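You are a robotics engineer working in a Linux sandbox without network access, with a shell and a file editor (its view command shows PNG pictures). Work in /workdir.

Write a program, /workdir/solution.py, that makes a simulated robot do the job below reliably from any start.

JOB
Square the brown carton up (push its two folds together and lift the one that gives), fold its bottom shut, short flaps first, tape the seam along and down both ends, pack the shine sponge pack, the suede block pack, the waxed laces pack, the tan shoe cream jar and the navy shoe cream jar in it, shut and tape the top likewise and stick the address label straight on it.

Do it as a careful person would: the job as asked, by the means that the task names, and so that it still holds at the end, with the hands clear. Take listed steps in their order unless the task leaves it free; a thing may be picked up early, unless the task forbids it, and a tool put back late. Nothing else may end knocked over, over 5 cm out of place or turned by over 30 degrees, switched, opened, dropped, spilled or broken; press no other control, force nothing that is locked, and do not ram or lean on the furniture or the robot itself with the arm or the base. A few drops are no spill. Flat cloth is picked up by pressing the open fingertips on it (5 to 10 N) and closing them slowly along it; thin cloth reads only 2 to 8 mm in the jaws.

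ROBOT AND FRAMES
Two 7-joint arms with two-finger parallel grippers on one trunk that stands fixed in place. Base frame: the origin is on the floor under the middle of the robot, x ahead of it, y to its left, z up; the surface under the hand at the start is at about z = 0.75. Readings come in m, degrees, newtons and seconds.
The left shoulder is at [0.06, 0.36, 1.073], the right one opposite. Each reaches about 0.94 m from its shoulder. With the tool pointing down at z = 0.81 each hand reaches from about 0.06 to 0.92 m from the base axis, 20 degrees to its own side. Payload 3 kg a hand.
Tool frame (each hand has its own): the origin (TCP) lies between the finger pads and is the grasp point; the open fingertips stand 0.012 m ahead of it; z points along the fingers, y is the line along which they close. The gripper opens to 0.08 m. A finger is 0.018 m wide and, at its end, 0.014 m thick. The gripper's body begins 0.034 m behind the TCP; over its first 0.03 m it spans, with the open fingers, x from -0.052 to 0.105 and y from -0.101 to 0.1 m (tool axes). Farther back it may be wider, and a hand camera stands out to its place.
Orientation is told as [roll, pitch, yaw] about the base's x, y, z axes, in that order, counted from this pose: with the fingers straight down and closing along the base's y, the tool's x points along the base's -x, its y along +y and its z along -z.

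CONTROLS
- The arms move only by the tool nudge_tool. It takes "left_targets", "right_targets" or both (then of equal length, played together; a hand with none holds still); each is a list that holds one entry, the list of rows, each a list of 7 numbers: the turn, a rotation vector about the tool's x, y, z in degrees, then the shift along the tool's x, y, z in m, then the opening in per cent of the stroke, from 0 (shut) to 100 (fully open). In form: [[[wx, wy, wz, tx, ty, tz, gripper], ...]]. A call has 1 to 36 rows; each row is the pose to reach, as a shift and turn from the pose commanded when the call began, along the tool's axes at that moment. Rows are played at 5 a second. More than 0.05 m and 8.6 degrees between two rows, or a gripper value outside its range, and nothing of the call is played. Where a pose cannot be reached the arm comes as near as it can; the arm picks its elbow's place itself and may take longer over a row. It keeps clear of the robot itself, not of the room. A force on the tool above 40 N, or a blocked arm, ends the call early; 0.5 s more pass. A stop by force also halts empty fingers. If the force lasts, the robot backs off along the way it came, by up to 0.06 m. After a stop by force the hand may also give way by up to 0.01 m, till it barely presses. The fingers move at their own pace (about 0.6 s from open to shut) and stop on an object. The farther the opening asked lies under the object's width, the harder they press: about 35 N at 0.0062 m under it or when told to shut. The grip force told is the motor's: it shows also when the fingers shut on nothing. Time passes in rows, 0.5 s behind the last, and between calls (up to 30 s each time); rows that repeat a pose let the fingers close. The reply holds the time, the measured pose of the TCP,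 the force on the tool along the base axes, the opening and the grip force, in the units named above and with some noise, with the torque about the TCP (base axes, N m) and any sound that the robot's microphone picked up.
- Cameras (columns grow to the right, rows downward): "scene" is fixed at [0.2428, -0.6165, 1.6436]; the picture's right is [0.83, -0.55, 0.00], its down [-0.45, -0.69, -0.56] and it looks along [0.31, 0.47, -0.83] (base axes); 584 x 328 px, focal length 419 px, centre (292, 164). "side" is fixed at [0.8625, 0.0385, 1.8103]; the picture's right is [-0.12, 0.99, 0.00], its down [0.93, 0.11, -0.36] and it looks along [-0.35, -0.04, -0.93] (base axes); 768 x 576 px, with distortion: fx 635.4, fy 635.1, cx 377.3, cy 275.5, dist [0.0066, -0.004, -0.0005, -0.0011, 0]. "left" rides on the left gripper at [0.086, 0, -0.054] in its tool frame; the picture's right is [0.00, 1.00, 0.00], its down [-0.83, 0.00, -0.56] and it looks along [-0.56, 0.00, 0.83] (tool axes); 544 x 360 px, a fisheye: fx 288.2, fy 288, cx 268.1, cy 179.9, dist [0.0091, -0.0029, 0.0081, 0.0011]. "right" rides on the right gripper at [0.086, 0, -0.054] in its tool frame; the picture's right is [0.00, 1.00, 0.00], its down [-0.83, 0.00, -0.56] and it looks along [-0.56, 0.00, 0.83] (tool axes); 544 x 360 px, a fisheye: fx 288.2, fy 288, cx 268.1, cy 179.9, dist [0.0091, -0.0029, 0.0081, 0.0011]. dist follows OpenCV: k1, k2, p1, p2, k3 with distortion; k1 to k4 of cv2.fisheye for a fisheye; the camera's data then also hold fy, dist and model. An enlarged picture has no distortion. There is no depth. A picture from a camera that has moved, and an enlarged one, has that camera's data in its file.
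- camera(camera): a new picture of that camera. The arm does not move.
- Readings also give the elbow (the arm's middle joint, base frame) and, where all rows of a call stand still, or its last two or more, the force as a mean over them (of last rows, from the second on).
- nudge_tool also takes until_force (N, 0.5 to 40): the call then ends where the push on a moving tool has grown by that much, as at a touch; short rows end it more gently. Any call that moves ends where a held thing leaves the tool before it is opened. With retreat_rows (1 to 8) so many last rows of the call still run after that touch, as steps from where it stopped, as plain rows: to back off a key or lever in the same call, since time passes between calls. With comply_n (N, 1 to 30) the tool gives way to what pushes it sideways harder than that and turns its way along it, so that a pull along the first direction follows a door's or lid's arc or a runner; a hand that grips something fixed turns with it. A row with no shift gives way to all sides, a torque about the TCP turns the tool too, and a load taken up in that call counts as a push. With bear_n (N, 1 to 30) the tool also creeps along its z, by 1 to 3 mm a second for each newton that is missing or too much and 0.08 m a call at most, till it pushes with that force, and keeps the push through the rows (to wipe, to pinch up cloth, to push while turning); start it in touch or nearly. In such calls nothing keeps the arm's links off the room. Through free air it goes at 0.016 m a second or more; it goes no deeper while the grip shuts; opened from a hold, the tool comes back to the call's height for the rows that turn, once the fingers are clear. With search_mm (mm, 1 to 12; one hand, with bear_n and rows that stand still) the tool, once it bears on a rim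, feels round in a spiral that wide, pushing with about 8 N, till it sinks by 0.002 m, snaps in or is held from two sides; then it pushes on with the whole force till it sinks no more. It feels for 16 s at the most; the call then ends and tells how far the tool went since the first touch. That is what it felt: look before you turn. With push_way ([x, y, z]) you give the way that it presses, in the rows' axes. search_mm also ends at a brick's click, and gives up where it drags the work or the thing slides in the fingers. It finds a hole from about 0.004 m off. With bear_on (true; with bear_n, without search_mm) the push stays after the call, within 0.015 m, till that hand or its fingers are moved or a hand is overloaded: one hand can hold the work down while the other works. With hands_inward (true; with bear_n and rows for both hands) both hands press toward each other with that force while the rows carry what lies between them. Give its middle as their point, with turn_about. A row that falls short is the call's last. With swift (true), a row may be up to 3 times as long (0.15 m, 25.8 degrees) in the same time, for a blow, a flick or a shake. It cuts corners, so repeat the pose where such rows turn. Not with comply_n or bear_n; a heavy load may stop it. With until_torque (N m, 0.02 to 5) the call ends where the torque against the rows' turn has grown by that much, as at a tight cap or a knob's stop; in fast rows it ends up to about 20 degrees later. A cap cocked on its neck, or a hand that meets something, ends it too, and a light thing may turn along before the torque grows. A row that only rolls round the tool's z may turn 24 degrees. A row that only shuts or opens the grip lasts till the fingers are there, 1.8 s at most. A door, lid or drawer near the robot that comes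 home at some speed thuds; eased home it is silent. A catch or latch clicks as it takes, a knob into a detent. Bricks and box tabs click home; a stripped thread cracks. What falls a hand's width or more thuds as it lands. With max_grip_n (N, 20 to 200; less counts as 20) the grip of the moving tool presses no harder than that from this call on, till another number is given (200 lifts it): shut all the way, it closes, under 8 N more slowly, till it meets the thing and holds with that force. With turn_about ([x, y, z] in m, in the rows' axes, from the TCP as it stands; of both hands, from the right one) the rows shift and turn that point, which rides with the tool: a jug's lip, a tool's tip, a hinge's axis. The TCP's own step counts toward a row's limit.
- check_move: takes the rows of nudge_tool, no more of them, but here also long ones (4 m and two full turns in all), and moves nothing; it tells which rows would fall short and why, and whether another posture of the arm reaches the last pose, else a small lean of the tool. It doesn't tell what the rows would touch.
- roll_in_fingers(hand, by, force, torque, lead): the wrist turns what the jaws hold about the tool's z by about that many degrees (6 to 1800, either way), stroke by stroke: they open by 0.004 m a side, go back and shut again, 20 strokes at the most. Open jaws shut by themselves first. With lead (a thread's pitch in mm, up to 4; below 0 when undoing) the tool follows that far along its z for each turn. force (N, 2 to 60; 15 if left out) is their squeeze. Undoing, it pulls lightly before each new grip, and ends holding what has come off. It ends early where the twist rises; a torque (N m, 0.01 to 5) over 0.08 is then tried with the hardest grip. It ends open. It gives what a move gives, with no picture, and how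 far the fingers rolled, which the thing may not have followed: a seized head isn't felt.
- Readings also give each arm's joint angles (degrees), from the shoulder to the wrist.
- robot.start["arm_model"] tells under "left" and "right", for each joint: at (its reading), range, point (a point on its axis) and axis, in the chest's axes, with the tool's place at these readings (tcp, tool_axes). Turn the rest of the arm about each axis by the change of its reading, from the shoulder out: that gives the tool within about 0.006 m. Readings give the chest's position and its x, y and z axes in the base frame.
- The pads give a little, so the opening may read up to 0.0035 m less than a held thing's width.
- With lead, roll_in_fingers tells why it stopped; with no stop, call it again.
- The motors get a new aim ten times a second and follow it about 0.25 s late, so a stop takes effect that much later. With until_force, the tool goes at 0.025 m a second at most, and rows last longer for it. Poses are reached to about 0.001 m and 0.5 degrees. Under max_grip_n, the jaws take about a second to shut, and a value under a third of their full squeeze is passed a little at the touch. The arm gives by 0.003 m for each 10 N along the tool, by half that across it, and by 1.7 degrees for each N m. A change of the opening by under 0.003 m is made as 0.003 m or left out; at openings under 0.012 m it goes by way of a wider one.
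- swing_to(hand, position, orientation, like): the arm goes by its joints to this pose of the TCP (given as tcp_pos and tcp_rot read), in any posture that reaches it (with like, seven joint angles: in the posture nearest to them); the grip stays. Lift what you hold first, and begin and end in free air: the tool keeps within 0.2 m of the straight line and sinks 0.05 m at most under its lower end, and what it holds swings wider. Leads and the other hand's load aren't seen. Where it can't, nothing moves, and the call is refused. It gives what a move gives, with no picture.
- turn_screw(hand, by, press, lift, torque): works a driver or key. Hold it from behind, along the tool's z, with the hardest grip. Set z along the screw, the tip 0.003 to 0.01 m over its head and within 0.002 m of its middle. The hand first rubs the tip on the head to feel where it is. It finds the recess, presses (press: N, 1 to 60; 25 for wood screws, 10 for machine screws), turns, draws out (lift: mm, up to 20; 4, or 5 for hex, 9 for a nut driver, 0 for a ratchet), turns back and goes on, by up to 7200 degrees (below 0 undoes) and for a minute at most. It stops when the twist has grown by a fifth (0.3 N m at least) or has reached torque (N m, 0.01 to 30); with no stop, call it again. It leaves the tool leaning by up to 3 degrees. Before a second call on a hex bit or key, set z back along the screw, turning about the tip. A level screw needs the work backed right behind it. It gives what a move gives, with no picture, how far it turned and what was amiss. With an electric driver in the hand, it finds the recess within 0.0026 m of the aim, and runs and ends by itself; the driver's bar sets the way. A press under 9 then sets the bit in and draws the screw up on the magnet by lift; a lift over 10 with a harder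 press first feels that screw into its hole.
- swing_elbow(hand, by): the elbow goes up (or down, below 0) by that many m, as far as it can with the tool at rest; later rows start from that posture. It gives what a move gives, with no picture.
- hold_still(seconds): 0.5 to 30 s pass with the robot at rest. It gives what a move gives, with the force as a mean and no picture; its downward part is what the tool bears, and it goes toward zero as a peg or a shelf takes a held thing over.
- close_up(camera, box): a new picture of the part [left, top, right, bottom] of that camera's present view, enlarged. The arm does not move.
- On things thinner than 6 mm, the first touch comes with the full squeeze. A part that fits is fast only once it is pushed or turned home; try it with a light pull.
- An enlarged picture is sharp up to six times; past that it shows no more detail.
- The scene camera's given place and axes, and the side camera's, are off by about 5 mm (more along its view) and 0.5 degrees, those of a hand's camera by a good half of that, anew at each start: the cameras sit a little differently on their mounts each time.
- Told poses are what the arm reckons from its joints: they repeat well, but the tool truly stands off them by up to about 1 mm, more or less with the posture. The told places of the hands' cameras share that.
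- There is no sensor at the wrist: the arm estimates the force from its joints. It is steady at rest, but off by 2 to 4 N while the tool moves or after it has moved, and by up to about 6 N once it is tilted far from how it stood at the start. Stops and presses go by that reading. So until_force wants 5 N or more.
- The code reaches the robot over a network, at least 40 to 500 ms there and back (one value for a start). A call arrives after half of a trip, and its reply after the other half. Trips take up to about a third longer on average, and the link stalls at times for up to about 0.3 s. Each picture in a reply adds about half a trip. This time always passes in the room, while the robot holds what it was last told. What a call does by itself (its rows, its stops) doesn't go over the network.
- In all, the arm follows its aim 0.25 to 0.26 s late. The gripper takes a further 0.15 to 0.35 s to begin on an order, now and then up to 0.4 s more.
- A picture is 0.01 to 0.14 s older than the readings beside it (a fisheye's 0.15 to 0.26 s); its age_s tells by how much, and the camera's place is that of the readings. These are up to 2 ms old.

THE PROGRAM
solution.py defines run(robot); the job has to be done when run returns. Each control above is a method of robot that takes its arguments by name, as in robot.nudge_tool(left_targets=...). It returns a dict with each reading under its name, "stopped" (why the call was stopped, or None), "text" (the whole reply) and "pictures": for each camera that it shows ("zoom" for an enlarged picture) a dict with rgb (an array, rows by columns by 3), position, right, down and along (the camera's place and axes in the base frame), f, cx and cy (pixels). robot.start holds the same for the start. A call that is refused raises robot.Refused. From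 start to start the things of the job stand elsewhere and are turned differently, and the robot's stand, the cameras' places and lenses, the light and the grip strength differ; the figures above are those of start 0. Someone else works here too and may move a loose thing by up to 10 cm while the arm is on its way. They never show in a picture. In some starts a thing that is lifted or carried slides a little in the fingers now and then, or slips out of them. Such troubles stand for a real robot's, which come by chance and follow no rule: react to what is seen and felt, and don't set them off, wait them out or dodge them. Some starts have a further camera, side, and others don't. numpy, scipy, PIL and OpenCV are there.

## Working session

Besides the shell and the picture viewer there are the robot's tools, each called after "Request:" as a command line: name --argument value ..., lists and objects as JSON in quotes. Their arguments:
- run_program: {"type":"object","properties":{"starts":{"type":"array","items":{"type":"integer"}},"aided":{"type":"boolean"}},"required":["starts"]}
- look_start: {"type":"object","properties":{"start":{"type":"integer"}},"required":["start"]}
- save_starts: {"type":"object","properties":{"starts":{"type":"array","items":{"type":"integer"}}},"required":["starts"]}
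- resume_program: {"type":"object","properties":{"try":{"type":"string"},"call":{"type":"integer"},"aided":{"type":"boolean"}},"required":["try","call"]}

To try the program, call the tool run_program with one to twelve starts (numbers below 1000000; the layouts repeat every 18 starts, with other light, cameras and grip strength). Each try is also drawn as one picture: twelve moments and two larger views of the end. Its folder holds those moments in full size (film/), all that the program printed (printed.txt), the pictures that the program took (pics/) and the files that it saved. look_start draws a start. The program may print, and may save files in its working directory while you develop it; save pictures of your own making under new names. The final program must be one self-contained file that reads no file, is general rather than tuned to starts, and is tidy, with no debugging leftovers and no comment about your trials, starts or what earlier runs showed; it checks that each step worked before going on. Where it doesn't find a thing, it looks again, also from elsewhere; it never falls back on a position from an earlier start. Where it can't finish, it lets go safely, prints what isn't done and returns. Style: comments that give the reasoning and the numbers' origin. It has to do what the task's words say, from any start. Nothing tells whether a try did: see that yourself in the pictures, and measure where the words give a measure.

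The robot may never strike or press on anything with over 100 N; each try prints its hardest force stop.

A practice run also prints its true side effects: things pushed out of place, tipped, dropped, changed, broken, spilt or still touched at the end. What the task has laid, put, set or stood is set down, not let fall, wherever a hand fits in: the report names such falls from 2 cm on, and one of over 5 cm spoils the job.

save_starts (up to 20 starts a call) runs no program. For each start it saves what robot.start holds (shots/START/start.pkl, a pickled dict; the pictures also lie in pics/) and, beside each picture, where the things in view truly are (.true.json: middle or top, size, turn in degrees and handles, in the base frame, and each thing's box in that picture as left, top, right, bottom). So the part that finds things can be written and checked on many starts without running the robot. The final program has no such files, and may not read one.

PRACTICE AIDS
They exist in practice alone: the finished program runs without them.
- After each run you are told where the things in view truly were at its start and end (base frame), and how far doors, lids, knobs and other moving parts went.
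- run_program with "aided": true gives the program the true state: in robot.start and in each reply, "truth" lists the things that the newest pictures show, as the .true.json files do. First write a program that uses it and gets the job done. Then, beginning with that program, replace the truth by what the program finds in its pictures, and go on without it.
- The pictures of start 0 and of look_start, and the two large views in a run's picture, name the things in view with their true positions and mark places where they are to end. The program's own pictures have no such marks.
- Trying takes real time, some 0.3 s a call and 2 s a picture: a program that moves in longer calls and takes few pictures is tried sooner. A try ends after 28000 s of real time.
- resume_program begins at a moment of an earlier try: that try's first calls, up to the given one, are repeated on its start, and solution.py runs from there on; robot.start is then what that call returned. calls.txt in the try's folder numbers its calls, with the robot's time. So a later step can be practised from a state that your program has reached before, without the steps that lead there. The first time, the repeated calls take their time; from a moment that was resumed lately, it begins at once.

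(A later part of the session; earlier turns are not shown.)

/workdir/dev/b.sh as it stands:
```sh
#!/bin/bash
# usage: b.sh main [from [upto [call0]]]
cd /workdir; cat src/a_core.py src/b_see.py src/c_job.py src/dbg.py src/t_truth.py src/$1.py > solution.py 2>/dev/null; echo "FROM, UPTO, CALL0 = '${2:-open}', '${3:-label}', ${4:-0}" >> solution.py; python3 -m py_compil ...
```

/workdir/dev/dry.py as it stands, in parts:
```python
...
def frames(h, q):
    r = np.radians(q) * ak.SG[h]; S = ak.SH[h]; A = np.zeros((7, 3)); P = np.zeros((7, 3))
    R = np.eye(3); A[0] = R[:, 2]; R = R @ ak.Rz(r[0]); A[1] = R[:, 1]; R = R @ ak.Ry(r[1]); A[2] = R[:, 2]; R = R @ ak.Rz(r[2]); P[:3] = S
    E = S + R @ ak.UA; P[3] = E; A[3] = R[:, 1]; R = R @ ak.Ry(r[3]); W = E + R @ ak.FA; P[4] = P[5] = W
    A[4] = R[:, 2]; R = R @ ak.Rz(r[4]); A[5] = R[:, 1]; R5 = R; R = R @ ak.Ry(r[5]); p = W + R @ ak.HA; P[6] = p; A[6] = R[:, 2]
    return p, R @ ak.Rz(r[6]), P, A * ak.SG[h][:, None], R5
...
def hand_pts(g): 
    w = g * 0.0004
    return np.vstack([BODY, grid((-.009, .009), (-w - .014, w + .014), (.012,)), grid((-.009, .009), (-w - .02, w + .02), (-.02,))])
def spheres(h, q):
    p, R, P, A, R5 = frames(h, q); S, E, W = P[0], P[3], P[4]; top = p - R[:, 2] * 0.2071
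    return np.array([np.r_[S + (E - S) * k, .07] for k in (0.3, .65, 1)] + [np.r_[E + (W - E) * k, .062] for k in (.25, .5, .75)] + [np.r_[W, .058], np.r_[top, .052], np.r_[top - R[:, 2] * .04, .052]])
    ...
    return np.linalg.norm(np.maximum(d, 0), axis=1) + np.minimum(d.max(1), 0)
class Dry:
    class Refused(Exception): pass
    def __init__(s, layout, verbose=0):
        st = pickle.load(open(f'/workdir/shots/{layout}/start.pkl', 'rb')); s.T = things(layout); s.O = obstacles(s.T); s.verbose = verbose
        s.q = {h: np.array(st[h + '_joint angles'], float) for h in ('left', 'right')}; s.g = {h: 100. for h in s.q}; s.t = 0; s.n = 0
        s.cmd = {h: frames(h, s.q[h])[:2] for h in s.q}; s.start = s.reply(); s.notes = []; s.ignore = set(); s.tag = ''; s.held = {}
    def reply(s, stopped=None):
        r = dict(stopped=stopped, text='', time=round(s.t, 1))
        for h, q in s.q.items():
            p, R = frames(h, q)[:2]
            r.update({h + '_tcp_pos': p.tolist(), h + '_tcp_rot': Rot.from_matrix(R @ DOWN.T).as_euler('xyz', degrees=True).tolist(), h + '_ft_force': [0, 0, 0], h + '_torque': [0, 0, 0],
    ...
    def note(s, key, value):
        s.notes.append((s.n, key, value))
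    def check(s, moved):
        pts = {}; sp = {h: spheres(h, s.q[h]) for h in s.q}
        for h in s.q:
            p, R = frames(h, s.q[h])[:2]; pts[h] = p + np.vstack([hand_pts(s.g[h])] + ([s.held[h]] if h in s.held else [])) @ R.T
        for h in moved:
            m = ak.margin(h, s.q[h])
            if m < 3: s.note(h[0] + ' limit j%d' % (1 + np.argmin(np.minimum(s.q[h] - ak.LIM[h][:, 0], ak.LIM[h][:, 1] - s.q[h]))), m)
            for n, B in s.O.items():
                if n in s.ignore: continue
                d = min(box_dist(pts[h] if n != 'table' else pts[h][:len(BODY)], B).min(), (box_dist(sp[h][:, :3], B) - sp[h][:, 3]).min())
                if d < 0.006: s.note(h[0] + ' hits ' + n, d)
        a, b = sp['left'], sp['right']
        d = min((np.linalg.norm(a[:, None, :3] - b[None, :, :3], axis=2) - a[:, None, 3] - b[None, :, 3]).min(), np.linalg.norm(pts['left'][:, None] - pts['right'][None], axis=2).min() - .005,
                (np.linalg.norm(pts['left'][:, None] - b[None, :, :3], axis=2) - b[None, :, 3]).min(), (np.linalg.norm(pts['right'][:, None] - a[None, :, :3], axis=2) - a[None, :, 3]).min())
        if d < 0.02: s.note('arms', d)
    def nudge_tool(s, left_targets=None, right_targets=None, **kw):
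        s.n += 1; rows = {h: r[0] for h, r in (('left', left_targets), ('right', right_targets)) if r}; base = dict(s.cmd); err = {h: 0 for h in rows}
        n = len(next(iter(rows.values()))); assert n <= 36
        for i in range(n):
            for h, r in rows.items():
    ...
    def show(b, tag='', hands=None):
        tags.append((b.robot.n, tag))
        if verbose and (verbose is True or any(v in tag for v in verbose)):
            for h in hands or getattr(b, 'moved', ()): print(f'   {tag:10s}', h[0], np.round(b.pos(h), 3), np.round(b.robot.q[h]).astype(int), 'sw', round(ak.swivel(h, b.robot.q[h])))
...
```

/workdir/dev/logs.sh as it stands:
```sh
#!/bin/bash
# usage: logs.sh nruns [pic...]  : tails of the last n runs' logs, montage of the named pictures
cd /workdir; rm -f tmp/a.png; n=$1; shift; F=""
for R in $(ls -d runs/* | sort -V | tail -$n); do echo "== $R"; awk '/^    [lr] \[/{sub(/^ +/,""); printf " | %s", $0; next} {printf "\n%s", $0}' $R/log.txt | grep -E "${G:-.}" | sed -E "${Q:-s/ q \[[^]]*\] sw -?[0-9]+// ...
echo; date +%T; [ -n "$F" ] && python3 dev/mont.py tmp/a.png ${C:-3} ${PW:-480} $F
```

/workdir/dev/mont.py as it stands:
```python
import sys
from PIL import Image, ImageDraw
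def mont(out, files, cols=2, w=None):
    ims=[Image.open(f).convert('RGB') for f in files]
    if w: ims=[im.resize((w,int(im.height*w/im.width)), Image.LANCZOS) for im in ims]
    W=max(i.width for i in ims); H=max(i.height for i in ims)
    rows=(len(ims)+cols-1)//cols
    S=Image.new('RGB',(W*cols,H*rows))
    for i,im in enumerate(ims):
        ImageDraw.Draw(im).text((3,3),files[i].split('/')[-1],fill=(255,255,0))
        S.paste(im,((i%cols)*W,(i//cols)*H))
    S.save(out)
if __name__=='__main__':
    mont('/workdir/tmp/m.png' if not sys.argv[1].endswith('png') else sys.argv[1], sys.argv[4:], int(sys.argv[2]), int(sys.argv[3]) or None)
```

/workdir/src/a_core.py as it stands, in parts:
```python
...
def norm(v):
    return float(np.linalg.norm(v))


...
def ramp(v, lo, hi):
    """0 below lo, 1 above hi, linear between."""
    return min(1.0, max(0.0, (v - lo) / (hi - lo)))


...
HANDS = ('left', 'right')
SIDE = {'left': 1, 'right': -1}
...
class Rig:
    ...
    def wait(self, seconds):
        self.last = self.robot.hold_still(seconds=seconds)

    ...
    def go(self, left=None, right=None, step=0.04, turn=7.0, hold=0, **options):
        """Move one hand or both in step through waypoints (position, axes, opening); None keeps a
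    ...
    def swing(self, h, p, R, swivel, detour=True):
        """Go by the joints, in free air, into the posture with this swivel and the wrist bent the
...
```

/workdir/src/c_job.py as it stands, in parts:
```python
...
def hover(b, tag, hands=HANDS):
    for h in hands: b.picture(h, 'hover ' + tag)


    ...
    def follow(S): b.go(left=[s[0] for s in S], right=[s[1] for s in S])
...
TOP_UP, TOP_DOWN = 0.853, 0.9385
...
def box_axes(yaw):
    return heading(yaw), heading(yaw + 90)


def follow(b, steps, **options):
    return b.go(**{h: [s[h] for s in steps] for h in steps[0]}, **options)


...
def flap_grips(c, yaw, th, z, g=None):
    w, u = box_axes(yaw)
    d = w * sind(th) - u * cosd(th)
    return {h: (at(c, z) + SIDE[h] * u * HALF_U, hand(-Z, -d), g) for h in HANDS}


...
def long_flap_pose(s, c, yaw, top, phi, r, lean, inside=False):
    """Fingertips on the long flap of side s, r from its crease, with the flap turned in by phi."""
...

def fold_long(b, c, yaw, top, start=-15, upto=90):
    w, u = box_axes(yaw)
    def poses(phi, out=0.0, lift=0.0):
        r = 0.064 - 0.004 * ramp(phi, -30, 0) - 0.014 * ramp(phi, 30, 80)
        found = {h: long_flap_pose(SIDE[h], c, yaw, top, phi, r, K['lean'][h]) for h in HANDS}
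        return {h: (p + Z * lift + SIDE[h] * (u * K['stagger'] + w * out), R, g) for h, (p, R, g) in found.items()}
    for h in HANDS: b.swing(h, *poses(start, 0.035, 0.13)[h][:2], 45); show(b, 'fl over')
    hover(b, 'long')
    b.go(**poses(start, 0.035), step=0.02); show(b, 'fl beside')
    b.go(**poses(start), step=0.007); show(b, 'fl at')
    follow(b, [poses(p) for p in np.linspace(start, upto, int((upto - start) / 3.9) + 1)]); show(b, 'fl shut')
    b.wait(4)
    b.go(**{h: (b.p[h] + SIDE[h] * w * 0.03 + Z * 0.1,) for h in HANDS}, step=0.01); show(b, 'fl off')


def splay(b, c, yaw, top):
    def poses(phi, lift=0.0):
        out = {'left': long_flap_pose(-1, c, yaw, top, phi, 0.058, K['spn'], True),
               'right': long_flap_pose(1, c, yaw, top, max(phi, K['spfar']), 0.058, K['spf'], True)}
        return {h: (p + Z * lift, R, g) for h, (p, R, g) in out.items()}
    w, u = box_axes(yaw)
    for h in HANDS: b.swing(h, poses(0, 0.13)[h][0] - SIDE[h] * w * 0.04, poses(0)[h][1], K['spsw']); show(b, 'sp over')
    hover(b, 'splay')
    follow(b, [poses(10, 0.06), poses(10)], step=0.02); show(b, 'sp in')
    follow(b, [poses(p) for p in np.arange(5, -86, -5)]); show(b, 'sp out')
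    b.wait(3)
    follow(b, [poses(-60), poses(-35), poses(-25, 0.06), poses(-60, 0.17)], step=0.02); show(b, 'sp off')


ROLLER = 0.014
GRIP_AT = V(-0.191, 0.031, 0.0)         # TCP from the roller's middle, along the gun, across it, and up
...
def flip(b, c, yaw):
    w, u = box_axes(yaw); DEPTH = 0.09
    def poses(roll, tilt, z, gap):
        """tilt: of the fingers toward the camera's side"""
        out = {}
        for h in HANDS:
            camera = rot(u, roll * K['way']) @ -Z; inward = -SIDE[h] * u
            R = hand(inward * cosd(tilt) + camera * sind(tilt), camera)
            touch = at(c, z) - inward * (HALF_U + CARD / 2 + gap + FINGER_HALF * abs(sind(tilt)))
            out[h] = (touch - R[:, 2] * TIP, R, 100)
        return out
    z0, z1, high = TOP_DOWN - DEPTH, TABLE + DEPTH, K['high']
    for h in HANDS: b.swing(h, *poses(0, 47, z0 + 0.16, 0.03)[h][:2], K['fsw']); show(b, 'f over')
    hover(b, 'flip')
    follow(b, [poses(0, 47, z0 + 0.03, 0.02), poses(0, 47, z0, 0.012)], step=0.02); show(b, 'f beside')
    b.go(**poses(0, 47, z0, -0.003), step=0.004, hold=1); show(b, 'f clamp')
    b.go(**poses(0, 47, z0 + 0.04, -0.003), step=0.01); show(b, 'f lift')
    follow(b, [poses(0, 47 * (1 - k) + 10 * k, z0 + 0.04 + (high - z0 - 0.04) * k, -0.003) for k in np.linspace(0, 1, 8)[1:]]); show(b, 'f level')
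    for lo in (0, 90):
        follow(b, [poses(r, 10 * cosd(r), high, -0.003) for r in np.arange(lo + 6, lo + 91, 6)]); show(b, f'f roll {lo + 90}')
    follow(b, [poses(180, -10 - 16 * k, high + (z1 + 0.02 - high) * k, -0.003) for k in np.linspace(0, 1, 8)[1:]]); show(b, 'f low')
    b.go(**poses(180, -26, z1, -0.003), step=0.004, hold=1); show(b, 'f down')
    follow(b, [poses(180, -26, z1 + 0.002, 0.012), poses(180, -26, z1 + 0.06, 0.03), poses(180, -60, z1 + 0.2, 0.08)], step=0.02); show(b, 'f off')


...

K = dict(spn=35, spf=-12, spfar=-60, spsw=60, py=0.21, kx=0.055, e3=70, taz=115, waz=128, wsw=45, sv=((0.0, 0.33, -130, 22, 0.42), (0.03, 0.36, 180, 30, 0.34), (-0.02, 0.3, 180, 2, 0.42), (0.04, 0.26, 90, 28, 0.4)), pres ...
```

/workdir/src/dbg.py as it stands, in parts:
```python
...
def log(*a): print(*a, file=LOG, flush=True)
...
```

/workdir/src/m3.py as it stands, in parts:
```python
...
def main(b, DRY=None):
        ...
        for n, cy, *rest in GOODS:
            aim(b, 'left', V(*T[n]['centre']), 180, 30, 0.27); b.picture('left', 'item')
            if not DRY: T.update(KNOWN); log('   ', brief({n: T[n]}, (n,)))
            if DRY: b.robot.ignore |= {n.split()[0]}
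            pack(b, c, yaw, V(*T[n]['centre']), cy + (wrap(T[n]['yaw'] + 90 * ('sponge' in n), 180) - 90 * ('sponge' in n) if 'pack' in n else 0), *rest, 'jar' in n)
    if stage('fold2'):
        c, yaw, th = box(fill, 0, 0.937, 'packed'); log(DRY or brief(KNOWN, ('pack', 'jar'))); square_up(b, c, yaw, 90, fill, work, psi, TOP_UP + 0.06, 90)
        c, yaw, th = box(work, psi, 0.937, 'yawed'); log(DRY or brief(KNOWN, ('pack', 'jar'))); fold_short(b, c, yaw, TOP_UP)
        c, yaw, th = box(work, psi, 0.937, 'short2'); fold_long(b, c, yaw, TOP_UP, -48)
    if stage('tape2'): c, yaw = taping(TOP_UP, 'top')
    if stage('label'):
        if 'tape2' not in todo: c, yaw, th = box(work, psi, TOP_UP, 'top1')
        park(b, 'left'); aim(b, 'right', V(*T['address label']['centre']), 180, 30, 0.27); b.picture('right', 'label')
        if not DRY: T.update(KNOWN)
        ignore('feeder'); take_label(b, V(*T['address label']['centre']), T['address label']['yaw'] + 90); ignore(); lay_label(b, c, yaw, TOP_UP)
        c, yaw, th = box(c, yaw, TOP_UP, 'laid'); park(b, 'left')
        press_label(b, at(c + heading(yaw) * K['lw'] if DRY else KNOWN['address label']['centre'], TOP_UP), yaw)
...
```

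View /workdir/tmp/a.png

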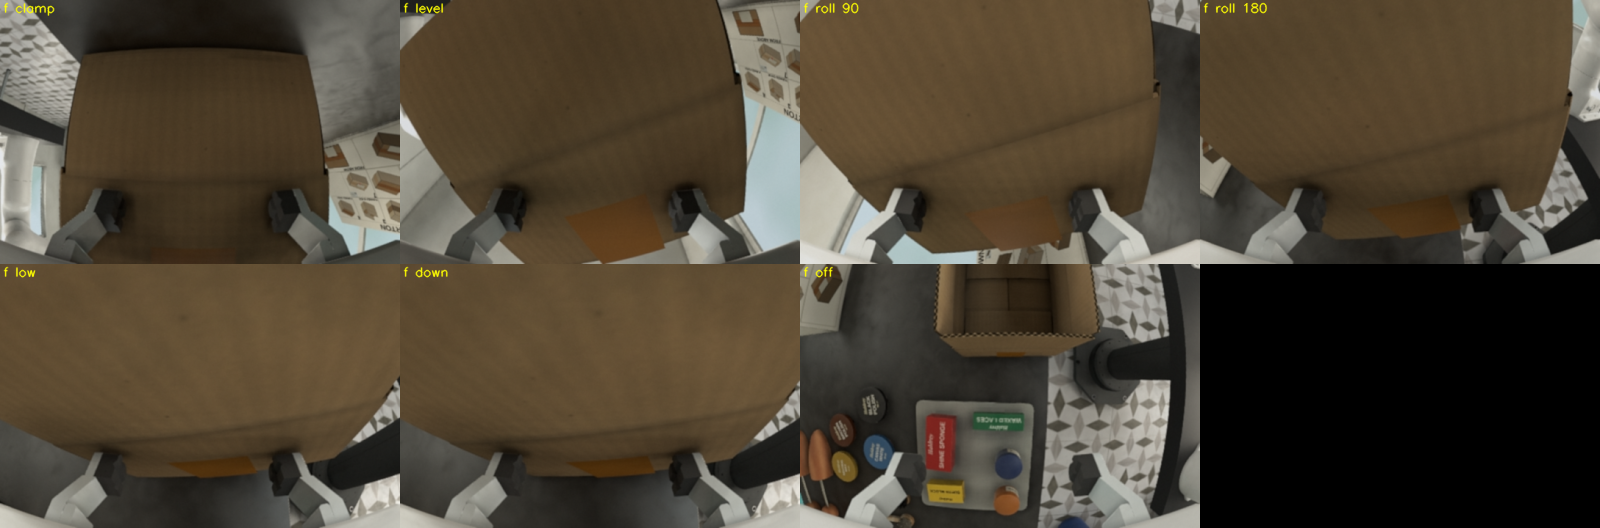

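```bash
cd /workdir; sed -i 's/z0, -0.003)/z0, K["cl"])/; s/z0 + 0.04, -0.003)/z0 + 0.04, K["cl"])/; s/\* k, -0.003)/* k, K["cl"])/g; s/high, -0.003)/high, K["cl"])/; s/z1, -0.003)/z1, K["cl"])/; s/^K = dict(/K = dict(cl=-0.007, /' src/c_job.py; grep -c 'K\["cl"\]' src/c_job.py; grep -n -- "-0.003" src/c_job.py | cut -c1-100; dev/b.sh m4 flip flip 203; python3 - <<'E'
import sys, re, glob; sys.path.insert(0,'dev')
import dry, numpy as np
def parts(h, q):
    p, R = dry.frames(h, q)[:2]; return p, R, dry.spheres(h, q)
def rep(tag, ql, qr):
    (pl, Rl, a), (pr, Rr, b) = parts('left', np.array(ql, float)), parts('right', np.array(qr, float))
    D = np.linalg.norm(a[:, None, :3] - b[None, :, :3], axis=2) - a[:, None, 3] - b[None, :, 3]; i, j = np.unravel_index(D.argmin(), D.shape)
    hl, hr = pl + dry.hand_pts(100) @ Rl.T, pr + dry.hand_pts(100) @ Rr.T
    def seg(p, R, back): return np.array([p - R[:, 2] * back + R[:, 1] * s for s in np.linspace(-.07, .07, 9)])
    cap = np.linalg.norm(seg(pl, Rl, .07)[:, None] - seg(pr, Rr, .07)[None], axis=2).min()
    print(tag, 'links', D.min().round(3), i, j, 'hands', np.linalg.norm(hl[:, None] - hr[None], axis=2).min().round(3), 'l-hand/r-arm', (np.linalg.norm(hl[:, None] - b[None, :, :3], axis=2) - b[None, :, 3]).min().round(3), 'r-hand/l-arm', (np.linalg.norm(hr[:, None] - a[None, :, :3], axis=2) - a[None, :, 3]).min().round(3), 'axis gap', cap.round(3), 'tcp', np.linalg.norm(pl - pr).round(3))
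for f in ['runs/058_start52', 'runs/058_start32', 'runs/058_start40', 'runs/058_start23', 'runs/057_start22']:
    L = open(f + '/log.txt').read().split('\n')
    for k, l in enumerate(L):
        if re.match(r'\[\d+\] (BLOCKED|fl shut|sp in|t half|fs level)', l) and L[k + 2].startswith('    r') :
            rep(f[-7:] + l[:14], *[eval(re.search(r'q (\[.*?\])', L[k + i]).group(1)) for i in (1, 2)])
E
```

```text
6
built m4 flip flip 203
start52[108] fs level links 0.182 7 7 hands 0.077 l-hand/r-arm 0.145 r-hand/l-arm 0.155 axis gap 0.139 tcp 0.275
start52[123] fl shut  links 0.115 7 7 hands 0.029 l-hand/r-arm 0.124 r-hand/l-arm 0.098 axis gap 0.139 tcp 0.12
start52[225] BLOCKED  links 0.054 7 5 hands 0.065 l-hand/r-arm 0.047 r-hand/l-arm 0.135 axis gap 0.177 tcp 0.152
start32[108] fs level links 0.176 7 7 hands 0.072 l-hand/r-arm 0.147 r-hand/l-arm 0.149 axis gap 0.133 tcp 0.269
start32[123] fl shut  links 0.115 7 7 hands 0.031 l-hand/r-arm 0.124 r-hand/l-arm 0.105 axis gap 0.14 tcp 0.121
start32[225] BLOCKED  links 0.067 7 5 hands 0.054 l-hand/r-arm 0.045 r-hand/l-arm 0.125 axis gap 0.165 tcp 0.141
start40[106] fs level links 0.183 7 7 hands 0.085 l-hand/r-arm 0.163 r-hand/l-arm 0.162 axis gap 0.146 tcp 0.285
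start40[121] fl shut  links 0.116 7 7 hands 0.03 l-hand/r-arm 0.126 r-hand/l-arm 0.1 axis gap 0.135 tcp 0.124
start40[224] BLOCKED  links 0.081 7 6 hands 0.042 l-hand/r-arm 0.068 r-hand/l-arm 0.111 axis gap 0.154 tcp 0.128
start23[108] fs level links 0.179 7 7 hands 0.079 l-hand/r-arm 0.155 r-hand/l-arm 0.161 axis gap 0.14 tcp 0.278
start23[123] fl shut  links 0.109 7 7 hands 0.023 l-hand/r-arm 0.119 r-hand/l-arm 0.095 axis gap 0.13 tcp 0.114
start23[225] BLOCKED  links 0.074 7 6 hands 0.031 l-hand/r-arm 0.06 r-hand/l-arm 0.103 axis gap 0.143 tcp 0.118
start22[94] fs level  links 0.177 7 7 hands 0.078 l-hand/r-arm 0.156 r-hand/l-arm 0.158 axis gap 0.139 tcp 0.278
start22[107] fl shut  links 0.121 7 7 hands 0.035 l-hand/r-arm 0.131 r-hand/l-arm 0.103 axis gap 0.144 tcp 0.128
start22[215] sp in t= links 0.025 8 8 hands 0.025 l-hand/r-arm 0.033 r-hand/l-arm 0.036 axis gap 0.128 tcp 0.129
start22[302] fs level links 0.17 7 7 hands 0.071 l-hand/r-arm 0.152 r-hand/l-arm 0.152 axis gap 0.132 tcp 0.271
start22[315] fl shut  links 0.11 7 7 hands 0.028 l-hand/r-arm 0.12 r-hand/l-arm 0.1 axis gap 0.129 tcp 0.119
```

Request:
resume_program --try "058_start32" --call 203 --aided true

```text
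start 32: the program ran to its end; ended at 419 s after 43 calls; force stops 0; side effects: none; picture: runs/060_start32/film.png
truly, at the start (base frame, m): brown carton middle [0.738, 0.008, 0.752], turned -96.0 degrees; shine sponge pack middle [0.755, 0.224, 0.777], turned -94.0 degrees; brown carton inside top [0.694, 0.013, 0.838], turned -96.0 degrees; suede block pack middle [0.752, 0.329, 0.772], turned 2.0 degrees; waxed laces pack middle [0.65, 0.183, 0.77], turned -1.0 degrees; tan shoe cream jar middle [0.632, 0.341, 0.779], turned -91.0 degrees; navy shoe cream jar middle [0.631, 0.261, 0.779], turned -91.0 degrees; address label middle [0.683, -0.507, 0.834], turned -91.0 degrees; brown carton right bottom flap middle [0.627, -0.186, 0.755], turned to -0.0 degrees (shut 90.0, open 0.0); brown carton back bottom flap middle [0.627, -0.15, 0.762], turned to 0.0 degrees (shut 90.0, open 0.0); brown carton right wall middle [0.716, -0.196, 0.755], turned to 2.0 degrees (shut 90.0, open 0.0); brown carton back wall middle [0.72, -0.161, 0.762], turned to 178.0 degrees (shut 90.0, open 0.0); red tape gun middle [0.758, -0.35, 0.788], turned -1.0 degrees; order board middle [0.698, 0.265, 0.754], turned -91.0 degrees; brown carton back top flap middle [0.813, -0.171, 0.762], turned to 0.0 degrees (shut 90.0, open 0.0); tape gun board middle [0.758, -0.435, 0.754], turned -91.0 degrees
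truly, at the end (base frame, m): brown carton middle [0.74, -0.058, 0.802], turned -90.0 degrees; shine sponge pack middle [0.755, 0.224, 0.777], turned -94.0 degrees; brown carton inside top [0.654, -0.057, 0.758], turned -90.0 degrees; suede block pack middle [0.752, 0.329, 0.772], turned 2.0 degrees; waxed laces pack middle [0.65, 0.183, 0.77], turned -1.0 degrees; tan shoe cream jar middle [0.632, 0.341, 0.779], turned -91.0 degrees; navy shoe cream jar middle [0.631, 0.261, 0.779], turned -91.0 degrees; address label middle [0.683, -0.507, 0.834], turned -91.0 degrees; brown carton right top flap middle [0.653, -0.179, 0.892], turned to 0.6 degrees (shut 90.0, open 0.0); brown carton left top flap middle [0.654, 0.065, 0.892], turned to -0.5 degrees (shut 90.0, open 0.0); brown carton back top flap middle [0.568, -0.057, 0.896], turned to 1.3 degrees (shut 90.0, open 0.0); brown carton front top flap middle [0.74, -0.058, 0.896], turned to 0.5 degrees (shut 90.0, open 0.0); brown carton right wall middle [0.652, -0.179, 0.802], turned to 89.7 degrees (shut 90.0, open 0.0); brown carton left wall middle [0.654, 0.064, 0.802], turned to 89.7 degrees (shut 90.0, open 0.0); brown carton back wall middle [0.567, -0.057, 0.802], turned to 90.3 degrees (shut 90.0, open 0.0)
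truly, parts that move: brown carton right bottom flap turns from 90 (shut) to 0 (open) degrees: -0 at the start, -0 to 90 on the way, 89.9 at the end; brown carton back bottom flap turns from 90 (shut) to 0 (open) degrees: 0 at the start, 0 to 90.2 on the way, 90.1 at the end; brown carton right wall turns from 90 (shut) to 0 (open) degrees: 2 at the start, 2 to 89.7 on the way, 89.7 at the end; brown carton back wall turns from 90 (shut) to 0 (open) degrees: 178 at the start, 90.3 to 178 on the way, 90.3 at the end; brown carton back top flap turns from 90 (shut) to 0 (open) degrees: 0 at the start, 0 to 1.5 on the way, 1.3 at the end; brown carton left bottom flap turns from 90 (shut) to 0 (open) degrees: 90 at the start, 89.9 to 90 on the way, 89.9 at the end; brown carton front bottom flap turns from 90 (shut) to 0 (open) degrees: 90.2 at the start, 90.2 to 90.2 on the way, 90.2 at the end; brown carton left wall turns from 90 (shut) to 0 (open) degrees: 89.7 at the start, 89.7 to 89.7 on the way, 89.7 at the end
```

```bash
cd /workdir; grep -E "^\[|C \[|^    [lr]" runs/060_start32/log.txt | awk '/^\[/{printf "\n%s %s %s %s", $1,$2,$3,$4} /^    [lr]/{printf " | %s %s", $5,$7} /C \[/{if(n++%2)printf " %s", $0}' | cut -c1-170
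```

```text
[204] f over t=385.9 | [0,0,0] [0.2,-0.1,-0.1]        C [0.565, -0.059, 0.886] -90.0 90
[207] f over t=388.8 | [2,2,0] [-0.3,0.2,0.2]        C [0.565, -0.059, 0.886] -90.0 90
[212] f beside t=391.5 | [-1,-1,0] [0.2,0.0,-0.1] | [0,2,0] [-0.2,0.0,0.1]        C [0.565, -0.059, 0.886] -90.0 90
[215] f clamp t=393.4 | [-1,11,0] [0.2,0.1,-0.6] | [2,-11,0] [-0.2,0.1,0.3]        C [0.567, -0.058, 0.887] -90.0 90
[218] f lift t=395.0 | [-1,11,-2] [0.1,0.0,-0.7] | [0,-11,0] [-0.3,-0.0,0.0]        C [0.567, -0.058, 0.926] -90.0 90
[221] f level t=397.2 | [-1,11,-2] [0.1,-0.1,-1.0] | [1,-8,0] [0.1,-0.1,-0.2]        C [0.566, -0.058, 1.0] -90.0 90
[224] f roll 90 | [0,12,-4] [0.3,0.0,-0.4] | [1,-10,1] [0.3,-0.1,-0.1]        C [0.695, -0.058, 1.047] -90.0 179
[227] f roll 180 | [-2,10,-2] [0.1,0.0,-0.8] | [2,-8,0] [0.0,-0.1,-0.1]        C [0.741, -0.059, 0.919] -91.0 89
[230] f low t=406.9 | [-2,11,-1] [0.1,-0.1,-0.4] | [1,-10,0] [-0.1,-0.0,-0.1]        C [0.741, -0.058, 0.818] -91.0 89
[233] f down t=408.8 | [-4,11,2] [0.1,-0.1,-0.5] | [-1,-8,6] [-0.1,-0.1,-0.0]        C [0.742, -0.059, 0.802] -91.0 90
[236] f off t=412.1 | [-1,0,1] [0.1,-0.1,-0.2] | [0,2,1] [-0.3,0.0,-0.0]        C [0.74, -0.058, 0.802] -90.0 90
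[239] aim t=415.3  | [0,0,0] [0.0,-0.1,-0.2]        C [0.74, -0.058, 0.802] -90.0 90
[242] aim t=418.4  | [-1,2,-1] [-0.2,0.0,0.1]        C [0.74, -0.058, 0.802] -90.0 90
```

```bash
cd /workdir; python3 - <<'E'
s = open('dev/dry.py').read()
s = s.replace("        if d < 0.02: s.note('arms', d)\n", """        if d < 0.02: s.note('arms', d)
        d = min((np.linalg.norm(pts['left'][:, None] - b[None, 3:7, :3], axis=2) - b[None, 3:7, 3]).min(), (np.linalg.norm(pts['right'][:, None] - a[None, 3:7, :3], axis=2) - a[None, 3:7, 3]).min(),
                (np.linalg.norm(a[:, None, :3] - b[None, 3:7, :3], axis=2) - a[:, None, 3] - b[None, 3:7, 3]).min(), (np.linalg.norm(b[:, None, :3] - a[None, 3:7, :3], axis=2) - b[:, None, 3] - a[None, 3:7, 3]).min())
        if d < s.fore: s.note('forearm', d)
""").replace("class Dry:\n", "class Dry:\n    fore = 0.09\n")
open('dev/dry.py', 'w').write(s)
s = open('src/c_job.py').read()
old = s[s.index("def splay("):s.index("ROLLER = 0.014")]
new = '''def splay(b, c, yaw, top):
    w, u = box_axes(yaw)
    def poses(phi, lift=0.0):
        out = {'left': long_flap_pose(-1, c, yaw, top, phi, 0.058, K['spn'], True),
               'right': long_flap_pose(1, c, yaw, top, max(phi, K['spfar']), 0.058, K['spf'], True)}
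        return {h: (p + Z * lift + u * K['spu'] * SIDE[h], R, g) for h, (p, R, g) in out.items()}
    for h in HANDS: b.swing(h, poses(0, 0.13)[h][0] - SIDE[h] * w * 0.04, poses(0)[h][1], K['spsw'][h == 'right']); show(b, 'sp over')
    hover(b, 'splay')
    follow(b, [poses(K['sp0'], 0.06), poses(K['sp0'])], step=0.02); show(b, 'sp in')
    follow(b, [poses(p) for p in np.arange(0, -86, -5)]); show(b, 'sp out')
    b.wait(3)
    follow(b, [poses(-60), poses(-35), poses(-25, 0.06), poses(-60, 0.17)], step=0.02); show(b, 'sp off')


'''
s = s.replace(old, new).replace("spsw=60", "spsw=(60, 60), spu=0, sp0=10")
open('src/c_job.py', 'w').write(s)
E
cat dev/sweep.py; python3 dev/dry.py m3 1,4,16,5 | tr ';' '\n' | grep -E "t=|forearm"
```

```text
"""usage: sweep.py main 'stages' layouts 'dict of lists' [top]"""
import sys, os, itertools, collections
sys.path.insert(0, '/workdir/dev')
import dry, numpy as np
from multiprocessing import Pool
main = sys.argv[1]; os.environ['S'] = sys.argv[2]; layouts = list(range(18)) if sys.argv[3] == 'all' else [int(v) for v in sys.argv[3].split(',')]
G = eval(sys.argv[4]); top = int(sys.argv[5]) if len(sys.argv) > 5 else 6
def one(a):
    k, s = a; os.environ['K'] = repr(k)
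    ns = dry.load(['src/a_core.py', 'src/b_see.py', 'src/c_job.py', 'src/t_truth.py', f'src/{main}.py'], False); r = dry.Dry(s); b = ns['Rig'](r); out = {}
    try: ns['dry'](b, r.T)
    except ns['Failed'] as e: out['FAIL ' + str(e)[:14] + ' after ' + [t for n, t in ns['TAGS'] if t != 'BLOCKED'][-1] if ns['TAGS'] else 'FAIL'] = -1
    for n, key, v in r.notes:
        tag = next((t for m, t in ns['TAGS'] if m >= n), '?')
        if 'swing sinks' in key and n <= 2: continue
        out[tag + ':' + key] = min(out.get(tag + ':' + key, 9e9), v)
    return out
combos = [dict(zip(G, v)) for v in itertools.product(*G.values())]
with Pool(2) as p: R = p.map(one, [(k, s) for k in combos for s in layouts], chunksize=1)
rows = []
for i, k in enumerate(combos):
    agg = collections.defaultdict(list); score = 0
    for s, o in zip(layouts, R[i * len(layouts):]):
        for key, v in o.items():
            agg[key].append((s, v)); score += 30 if 'FAIL' in key else 8 if 'SHORT' in key else 4 if 'fast' in key or (('hits' in key or 'arms' in key) and v < 0) else 1
    rows.append((score, k, agg))
rows.sort(key=lambda r: r[0])
for score, k, agg in rows[:top]:
    print(score, {n: v for n, v in k.items() if len(G[n]) > 1}, '|', '; '.join(f"{key} {min(v for s, v in L):.3g} {[s for s, v in L] if len(L) < 5 else 'x%d' % len(L)}".replace(', ', ',') for key, L in agg.items())[:int(os.environ.get('W', 400))])
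 1 t=905 n=444 aim : r swing sinks -0.103
 sp over: forearm 0.070
 sp in: forearm 0.051
 sp out: forearm 0.064
 sp off: forearm 0.078
 4 t=907 n=444 aim : r swing sinks -0.140
 sp over: forearm 0.077
 sp in: forearm 0.056
 sp out: forearm 0.069
 sp off: forearm 0.085
16 t=899 n=442 aim : r swing sinks -0.149
 t top: forearm 0.082
 t corner2: forearm 0.077
 t wall2: forearm 0.084
 t down: forearm 0.087
 t off: forearm 0.074
 h2 off: forearm 0.079
 sp over: forearm 0.039
 sp in: forearm 0.031
 sp out: forearm 0.046
 sp off: forearm 0.033
 aim : forearm 0.060
 5 t=901 n=442 aim : r swing sinks -0.128
 sp over: forearm 0.076
 sp in: forearm 0.056
 sp out: forearm 0.069
 sp off: forearm 0.085
```

```bash
cd /workdir; time W=260 python3 dev/sweep.py m3 splay 1,4,16,5,14 "dict(spn=[35,50], spf=[-12,0,12], spsw=[(45,45),(45,75),(75,75),(20,75),(45,20)], spu=[0,0.02], sp0=[3])" 10
```

```text
11 {'spn': 35, 'spf': 0, 'spsw': (75, 75), 'spu': 0.02} | sp in:forearm 0.0521 x5; sp over:forearm 0.0401 [16,14]; sp out:forearm 0.0659 [16,14]; sp off:forearm 0.0347 [16,14]
11 {'spn': 50, 'spf': 0, 'spsw': (75, 75), 'spu': 0.02} | sp out:l limit j7 1.07 [1,4]; sp off:l limit j7 2.13 [1]; sp over:forearm 0.0501 [16,14]; sp in:forearm 0.0592 [16,14]; sp out:forearm 0.0803 [16,14]; sp off:forearm 0.049 [16,14]
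12 {'spn': 50, 'spf': -12, 'spsw': (75, 75), 'spu': 0.02} | sp in:forearm 0.0586 [1,16,14]; sp out:l limit j7 1.07 [1,4]; sp off:l limit j7 2.13 [1]; sp over:forearm 0.0715 [16,14]; sp out:forearm 0.0683 [16,14]; sp off:forearm 0.0763 [16,14]
14 {'spn': 35, 'spf': 0, 'spsw': (20, 75), 'spu': 0.02} | sp in:forearm 0.0521 x5; sp out:l limit j7 0.5 [1,5]; sp off:l limit j7 1.81 [1]; sp over:forearm 0.0401 [16,14]; sp out:forearm 0.0659 [16,14]; sp off:forearm 0.0347 [16,14]
15 {'spn': 35, 'spf': -12, 'spsw': (75, 75), 'spu': 0.02} | sp over:forearm 0.0541 [1,16,14]; sp in:forearm 0.0469 x5; sp out:forearm 0.0589 x5; sp off:forearm 0.0621 [16,14]
17 {'spn': 35, 'spf': 0, 'spsw': (45, 45), 'spu': 0.02} | sp in:forearm 0.0572 x5; sp out:l limit j7 0.553 [1,4,5]; sp off:l limit j7 2.21 [1,4,5]; sp over:forearm 0.0431 [16,14]; sp out:forearm 0.0719 [16,14]; sp off:forearm 0.0354 [16,14]
17 {'spn': 35, 'spf': 0, 'spsw': (45, 75), 'spu': 0.02} | sp in:forearm 0.0521 x5; sp out:l limit j7 0.553 [1,4,5]; sp off:l limit j7 2.21 [1,4,5]; sp over:forearm 0.0401 [16,14]; sp out:forearm 0.0659 [16,14]; sp off:forearm 0.0347 [16,14]
18 {'spn': 35, 'spf': -12, 'spsw': (20, 75), 'spu': 0.02} | sp over:forearm 0.0541 [1,16,14]; sp in:forearm 0.0469 x5; sp out:forearm 0.0589 x5; sp out:l limit j7 0.5 [1,5]; sp off:l limit j7 1.81 [1]; sp off:forearm 0.0621 [16,14]
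19 {'spn': 50, 'spf': -12, 'spsw': (75, 75), 'spu': 0} | sp over:forearm 0.0393 [1,16,14]; sp in:forearm 0.0384 x5; sp out:forearm 0.0495 x5; sp out:l limit j7 1.24 [1,4,5]; sp off:l limit j7 2.27 [1]; sp off:forearm 0.0487 [16,14]
20 {'spn': 35, 'spf': -12, 'spsw': (75, 75), 'spu': 0} | sp over:forearm 0.0335 x5; sp in:forearm 0.0263 x5; sp out:forearm 0.0379 x5; sp off:forearm 0.0299 x5
real	1m27.199s
user	2m50.850s
sys	0m0.652s
```

```bash
cd /workdir; python3 - <<'E'
s = open('src/c_job.py').read()
old = s[s.index("def splay("):s.index("ROLLER = 0.014")]
new = '''def splay(b, c, yaw, top):
    w, u = box_axes(yaw)
    def pose(phi, lift=0.0):
        p, R, g = long_flap_pose(-1, c, yaw, top, phi, 0.058, K['spn'], True)
        return p + Z * lift + u * K['spu'], R, g
    P, R, _ = flap_grips(c + w * K['spw'], yaw, 90, top + 0.06)['right']
    b.swing('right', P + Z * 0.12, R, 45)
    b.swing('left', *pose(0, 0.13)[:2], K['spsw']); show(b, 'sp over')
    b.go(right=(P + Z * 0.06, R, 50), hold=1); hover(b, 'splay', ['right'])
    b.go(right=(P,), step=0.02)
    b.go(right=(P, R, 0), hold=3); show(b, 'sp pinch')
    b.go(left=[pose(10, 0.06), pose(10)], step=0.02); show(b, 'sp in')
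    b.go(left=[pose(p) for p in np.arange(5, -86, -5)]); show(b, 'sp out', HANDS)
    b.wait(3)
    b.go(left=[pose(-60), pose(-35), pose(-25, 0.06), pose(-60, 0.17)], step=0.02); show(b, 'sp off')
    b.go(right=[(P, R, 50)] * 3 + [(P + Z * 0.12,)], step=0.02)


'''
s = s.replace(old, new).replace("spsw=(60, 60), spu=0, sp0=10", "spsw=55, spu=0.04, spw=0.0")
s = s.replace("def fold_long(b, c, yaw, top, start=-15, upto=90):", "def fold_long(b, c, yaw, top, splayed=False, upto=90):")
s = s.replace('''        r = 0.064 - 0.004 * ramp(phi, -30, 0) - 0.014 * ramp(phi, 30, 80)
        found = {h: long_flap_pose(SIDE[h], c, yaw, top, phi, r, K['lean'][h]) for h in HANDS}
''', '''        turn = {'left': phi, 'right': phi - 33 * splayed * (1 - ramp(phi, start, 45))}
        found = {h: long_flap_pose(SIDE[h], c, yaw, top, a, 0.064 - 0.004 * ramp(a, -30, 0) - 0.014 * ramp(a, 30, 80), K['lean'][h]) for h, a in turn.items()}
''').replace('''    w, u = box_axes(yaw)
    def poses(phi, out=0.0, lift=0.0):''', '''    w, u = box_axes(yaw); start = -15
    def poses(phi, out=0.0, lift=0.0):''')
open('src/c_job.py', 'w').write(s)
s = open('src/m3.py').read()
s = s.replace("fold_long(b, c, yaw, TOP_UP, -48)", "fold_long(b, c, yaw, TOP_UP, True)")
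open('src/m3.py', 'w').write(s)
E
time W=260 python3 dev/sweep.py m3 splay 1,4,16,5,14,12 "dict(spn=[25,35], spsw=[45,60], spu=[0.03,0.05], spw=[0,0.03])" 8
```

```text
8 {'spn': 25, 'spsw': 45, 'spu': 0.05, 'spw': 0.03} | sp pinch:forearm 0.0763 [1,16,14,12]; sp in:forearm 0.0762 [1,16,14,12]
8 {'spn': 25, 'spsw': 60, 'spu': 0.05, 'spw': 0.03} | sp pinch:forearm 0.0763 [1,16,14,12]; sp in:forearm 0.0762 [1,16,14,12]
8 {'spn': 35, 'spsw': 60, 'spu': 0.05, 'spw': 0.03} | sp pinch:forearm 0.0787 [1,16,14,12]; sp in:forearm 0.0784 [1,16,14,12]
13 {'spn': 35, 'spsw': 45, 'spu': 0.05, 'spw': 0.03} | sp pinch:forearm 0.0787 [1,16,14,12]; sp in:forearm 0.0784 [1,16,14,12]; sp out:l limit j7 0.5 [1,4,5]; sp off:l limit j7 1.88 [1,4]
14 {'spn': 35, 'spsw': 60, 'spu': 0.03, 'spw': 0.03} | sp pinch:forearm 0.0599 x6; sp in:forearm 0.0594 x6; sp over:forearm 0.0881 [16]; sp off:forearm 0.0893 [16]
14 {'spn': 35, 'spsw': 60, 'spu': 0.05, 'spw': 0} | sp pinch:forearm 0.0762 [1,16,14,12]; sp in:forearm 0.0765 [1,16,14,12]; sp in:arms 0.0167 x6
15 {'spn': 25, 'spsw': 45, 'spu': 0.05, 'spw': 0} | sp pinch:forearm 0.0754 [1,16,14,12]; sp in:forearm 0.0764 [1,16,14,12]; sp in:arms 0.0153 x6; sp off:forearm 0.0884 [16]
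15 {'spn': 25, 'spsw': 60, 'spu': 0.05, 'spw': 0} | sp pinch:forearm 0.0754 [1,16,14,12]; sp in:forearm 0.0764 [1,16,14,12]; sp in:arms 0.0153 x6; sp off:forearm 0.0884 [16]
real	0m29.531s
user	0m56.894s
sys	0m0.389s
```

```bash
cd /workdir; sed -i "s/return p + Z \* lift + u \* K\['spu'\], R, g/return p + Z * lift + u * (K['spu'] + 0.05 * ramp(lift, 0.06, 0.13)), R, g/; s/spsw=55, spu=0.04, spw=0.0/spsw=60, spu=0.05, spw=0.03/; s/spn=35/spn=28/" src/c_job.py; W=260 python3 dev/sweep.py m3 'splay pack fold2' all "dict(spn=[28])" 8;  dev/b.sh m3 splay label 246; tail -3 runs/060_start32/calls.txt
```

```text
55 {} | p shut:l limit j7 0.5 x14; p above:l limit j7 0.655 x14; sq yawed:l limit j7 0.775 x12; sq off:l limit j7 0.775 x12; sp in:forearm 0.0816 [12,14,16]
built m3 splay label 246
244 418.6 s camera
245 418.6 s camera
246 418.7 s camera
```

```bash
cd /workdir; dev/b.sh m3 splay label 242; grep -E "^24[0-3] " runs/060_start32/calls.txt
```

```text
built m3 splay label 242
240 415.3 s camera
241 415.4 s camera
242 418.4 s swing_to
243 418.5 s camera
```

Request:
resume_program --try "060_start32" --call 242 --aided true

```text
start 32: the program ran to its end; ended at 856 s after 242 calls; force stops 0; side effects: none; picture: runs/061_start32/film.png
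truly, at the start (base frame, m): brown carton middle [0.738, 0.008, 0.752], turned -96.0 degrees; shine sponge pack middle [0.755, 0.224, 0.777], turned -94.0 degrees; brown carton inside top [0.694, 0.013, 0.838], turned -96.0 degrees; suede block pack middle [0.752, 0.329, 0.772], turned 2.0 degrees; waxed laces pack middle [0.65, 0.183, 0.77], turned -1.0 degrees; tan shoe cream jar middle [0.632, 0.341, 0.779], turned -91.0 degrees; navy shoe cream jar middle [0.631, 0.261, 0.779], turned -91.0 degrees; address label middle [0.683, -0.507, 0.834], turned -91.0 degrees; brown carton right bottom flap middle [0.627, -0.186, 0.755], turned to -0.0 degrees (shut 90.0, open 0.0); brown carton back bottom flap middle [0.627, -0.15, 0.762], turned to 0.0 degrees (shut 90.0, open 0.0); brown carton right wall middle [0.716, -0.196, 0.755], turned to 2.0 degrees (shut 90.0, open 0.0); brown carton back wall middle [0.72, -0.161, 0.762], turned to 178.0 degrees (shut 90.0, open 0.0); red tape gun middle [0.758, -0.35, 0.788], turned -1.0 degrees; order board middle [0.698, 0.265, 0.754], turned -91.0 degrees; brown carton back top flap middle [0.813, -0.171, 0.762], turned to 0.0 degrees (shut 90.0, open 0.0); tape gun board middle [0.758, -0.435, 0.754], turned -91.0 degrees
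truly, at the end (base frame, m): brown carton middle [0.699, 0.021, 0.802], turned -39.0 degrees; shine sponge pack middle [0.664, -0.021, 0.771], turned -128.0 degrees; suede block pack middle [0.664, -0.022, 0.802], turned 51.0 degrees; waxed laces pack middle [0.664, -0.022, 0.826], turned 52.0 degrees; navy shoe cream jar middle [0.615, -0.083, 0.813], turned -129.0 degrees; address label middle [0.623, -0.08, 0.855], turned -129.0 degrees; brown carton left top flap middle [0.583, 0.003, 0.849], turned to 90.0 degrees (shut 90.0, open 0.0); brown carton back top flap middle [0.617, -0.08, 0.853], turned to 90.2 degrees (shut 90.0, open 0.0); brown carton front top flap middle [0.671, -0.012, 0.853], turned to 90.2 degrees (shut 90.0, open 0.0); brown carton left wall middle [0.55, 0.031, 0.802], turned to 89.7 degrees (shut 90.0, open 0.0); brown carton back wall middle [0.589, -0.114, 0.802], turned to 90.3 degrees (shut 90.0, open 0.0); brown carton right top flap middle [0.705, -0.096, 0.849], turned to 90.0 degrees (shut 90.0, open 0.0); brown carton left bottom flap middle [0.583, 0.003, 0.755], turned to 89.7 degrees (shut 90.0, open 0.0); brown carton right wall middle [0.738, -0.124, 0.802], turned to 89.7 degrees (shut 90.0, open 0.0); brown carton back bottom flap middle [0.617, -0.08, 0.752], turned to 90.0 degrees (shut 90.0, open 0.0); brown carton front bottom flap middle [0.671, -0.012, 0.752], turned to 90.0 degrees (shut 90.0, open 0.0)
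truly, parts that move: brown carton right bottom flap turns from 90 (shut) to 0 (open) degrees: -0 at the start, -0 to 90 on the way, 89.7 at the end; brown carton back bottom flap turns from 90 (shut) to 0 (open) degrees: 0 at the start, 0 to 90.2 on the way, 90 at the end; brown carton right wall turns from 90 (shut) to 0 (open) degrees: 2 at the start, 2 to 89.7 on the way, 89.7 at the end; brown carton back wall turns from 90 (shut) to 0 (open) degrees: 178 at the start, 90.3 to 178 on the way, 90.3 at the end; brown carton back top flap turns from 90 (shut) to 0 (open) degrees: 0 at the start, -83.2 to 90.3 on the way, 90.2 at the end; brown carton left bottom flap turns from 90 (shut) to 0 (open) degrees: 90 at the start, 89.7 to 90 on the way, 89.7 at the end; brown carton front bottom flap turns from 90 (shut) to 0 (open) degrees: 90.2 at the start, 90 to 90.2 on the way, 90 at the end; brown carton left wall turns from 90 (shut) to 0 (open) degrees: 89.7 at the start, 89.7 to 89.7 on the way, 89.7 at the end
```

```bash
cd /workdir; G='sp |p down|p shut|box|MISS|fs beside|fl |packed|yawed|short2|address' W=330 N=70 dev/logs.sh 1 | sed -E 's/ T \[[^]]*\]//g' | cut -c1-260; python3 dev/views.py runs/061_start32 5 380 "hover splay,splayed,item,p hover,p above,p in,packed"
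```

```text
== runs/061_start32
   box [ 0.653  -0.0575  0.    ] 0.0 89.7 Fz 0.802 off [0.0016 0.0012 0.    ]
[253] sp over | l [0.583,0.042,1.057] [0,-28,0] F [0,0,-1] w 0.0799
[257] sp pinch | r [0.683,-0.179,0.913] [0,0,0] F [0,1,2] w 0.0034
[258] sp in | l [0.598,-0.008,0.926] [0,-28,0] F [0,0,0] w 0.0799
[259] sp out | l [0.511,-0.008,0.875] [0,-28,0] F [2,-2,6] w 0.0799 | r [0.682,-0.179,0.913] [0,0,0] F [-1,3,1] w 0.0034
[261] sp off | l [0.52,0.043,1.067] [0,-28,0] F [0,-1,-2] w 0.0799
   box [ 0.653  -0.0575  0.    ] 0.0 89.7 Fz 0.802 off [0.0016 0.0012 0.    ]
[275] p shut | l [0.755,0.219,0.791] [0,0,86] F [-1,-1,2] w 0.0468
[280] p down | l [0.68,-0.057,0.786] [0,0,0] F [0,-1,0] w 0.0468
[290] p shut | l [0.747,0.329,0.781] [0,0,2] F [0,-1,1] w 0.0396
[295] p down | l [0.68,-0.058,0.812] [0,0,0] F [-1,0,0] w 0.0396
[305] p shut | l [0.645,0.184,0.777] [0,0,-1] F [0,1,2] w 0.0293
[310] p down | l [0.68,-0.058,0.834] [0,0,0] F [-1,0,0] w 0.0293
[320] p shut | l [0.632,0.344,0.801] [0,-7,-90] F [-1,0,1] w 0.0482
[325] p down | l [0.609,-0.058,0.813] [0,-7,-180] F [-1,-1,1] w 0.0482
[335] p shut | l [0.631,0.264,0.801] [0,-7,-90] F [1,-1,1] w 0.0482
[340] p down | l [0.609,-0.057,0.836] [0,-7,-180] F [-1,0,-1] w 0.0482
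[347] packed: C@[0.739,-0.058,0.802] y-90.0 t90; right top=0; left top=-0; back top=-46; front top=0; right wall=90; left wall=90; back wall=90
   box [ 0.652  -0.0575  0.    ] 0.0 89.7 Fz 0.802 off [0.0006 0.0012 0.    ]
[355] sq yawed | l [0.558,0.034,0.913] [0,0,50] F [-1,-1,-2] w 0.0031 | r [0.745,-0.124,0.913] [0,0,50] F [0,2,-2] w 0.0034
[362] yawed: C@[0.708,0.022,0.803] y-40.0 t90; left top=-0; back top=-46; front top=0; right top=-0; left wall=90; back wall=90
   box [ 0.6517 -0.0444  0.    ] 50.0 89.7 Fz 0.803 off [0.0003 0.0006 0.    ]
[368] fs beside | l [0.501,0.082,0.909] [0,0,-130] F [0,0,1] w 0.0799 | r [0.8,-0.173,0.909] [0,-14,50] F [0,2,1] w 0.0799
[377] short2: C@[0.708,0.022,0.802] y-40.0 t90; back top=-46; front top=0; left top=88; right top=90; left wall=90; back wall=90
   box [ 0.6517 -0.0444  0.    ] 50.0 89.7 Fz 0.802 off [0.0003 0.0006 0.    ]
[378] fl over | l [0.725,0.097,1.052] [0,0,-130] F [0,-1,1] w 0.0799
[379] fl over | r [0.556,-0.213,1.024] [0,-30,50] F [0,0,2] w 0.0799
[382] fl beside | l [0.725,0.097,0.921] [0,0,-130] F [0,0,0] w 0.0799 | r [0.556,-0.213,0.894] [0,-30,50] F [-1,1,1] w 0.0799
[383] fl at | l [0.702,0.071,0.921] [0,0,-130] F [-1,-2,1] w 0.0799 | r [0.579,-0.186,0.894] [0,-30,50] F [-2,2,2] w 0.0799
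[384] fl shut | l [0.656,0.013,0.87] [0,0,-130] F [-2,-4,9] w 0.0797 | r [0.644,-0.108,0.872] [0,-30,50] F [0,2,9] w 0.0799
[386] fl off | l [0.677,0.04,0.965] [0,0,-130] F [1,-1,0] w 0.0799 | r [0.624,-0.132,0.967] [0,-30,50] F [0,2,1] w 0.0799
   box [ 0.6479 -0.0503  0.    ] 51.0 89.7 Fz 0.802 off [-0.0036 -0.0053  0.    ]
[432] gp down | r [0.708,-0.339,0.793] [0,28,179] F [-4,2,-1] w 0.0221
   box [ 0.6489 -0.0503  0.    ] 51.0 89.7 Fz 0.802 off [0.001 0.    0.   ]
   box [ 0.6439 -0.0463  0.    ] 51.0 89.7 Fz 0.802 off [-0.005  0.004  0.   ]
   box [ 0.6439 -0.0463  0.    ] 51.0 89.7 Fz 0.802 off [0. 0. 0.]
address label@[0.623,-0.08,0.855] y-129.0 t0

13:08:32
```

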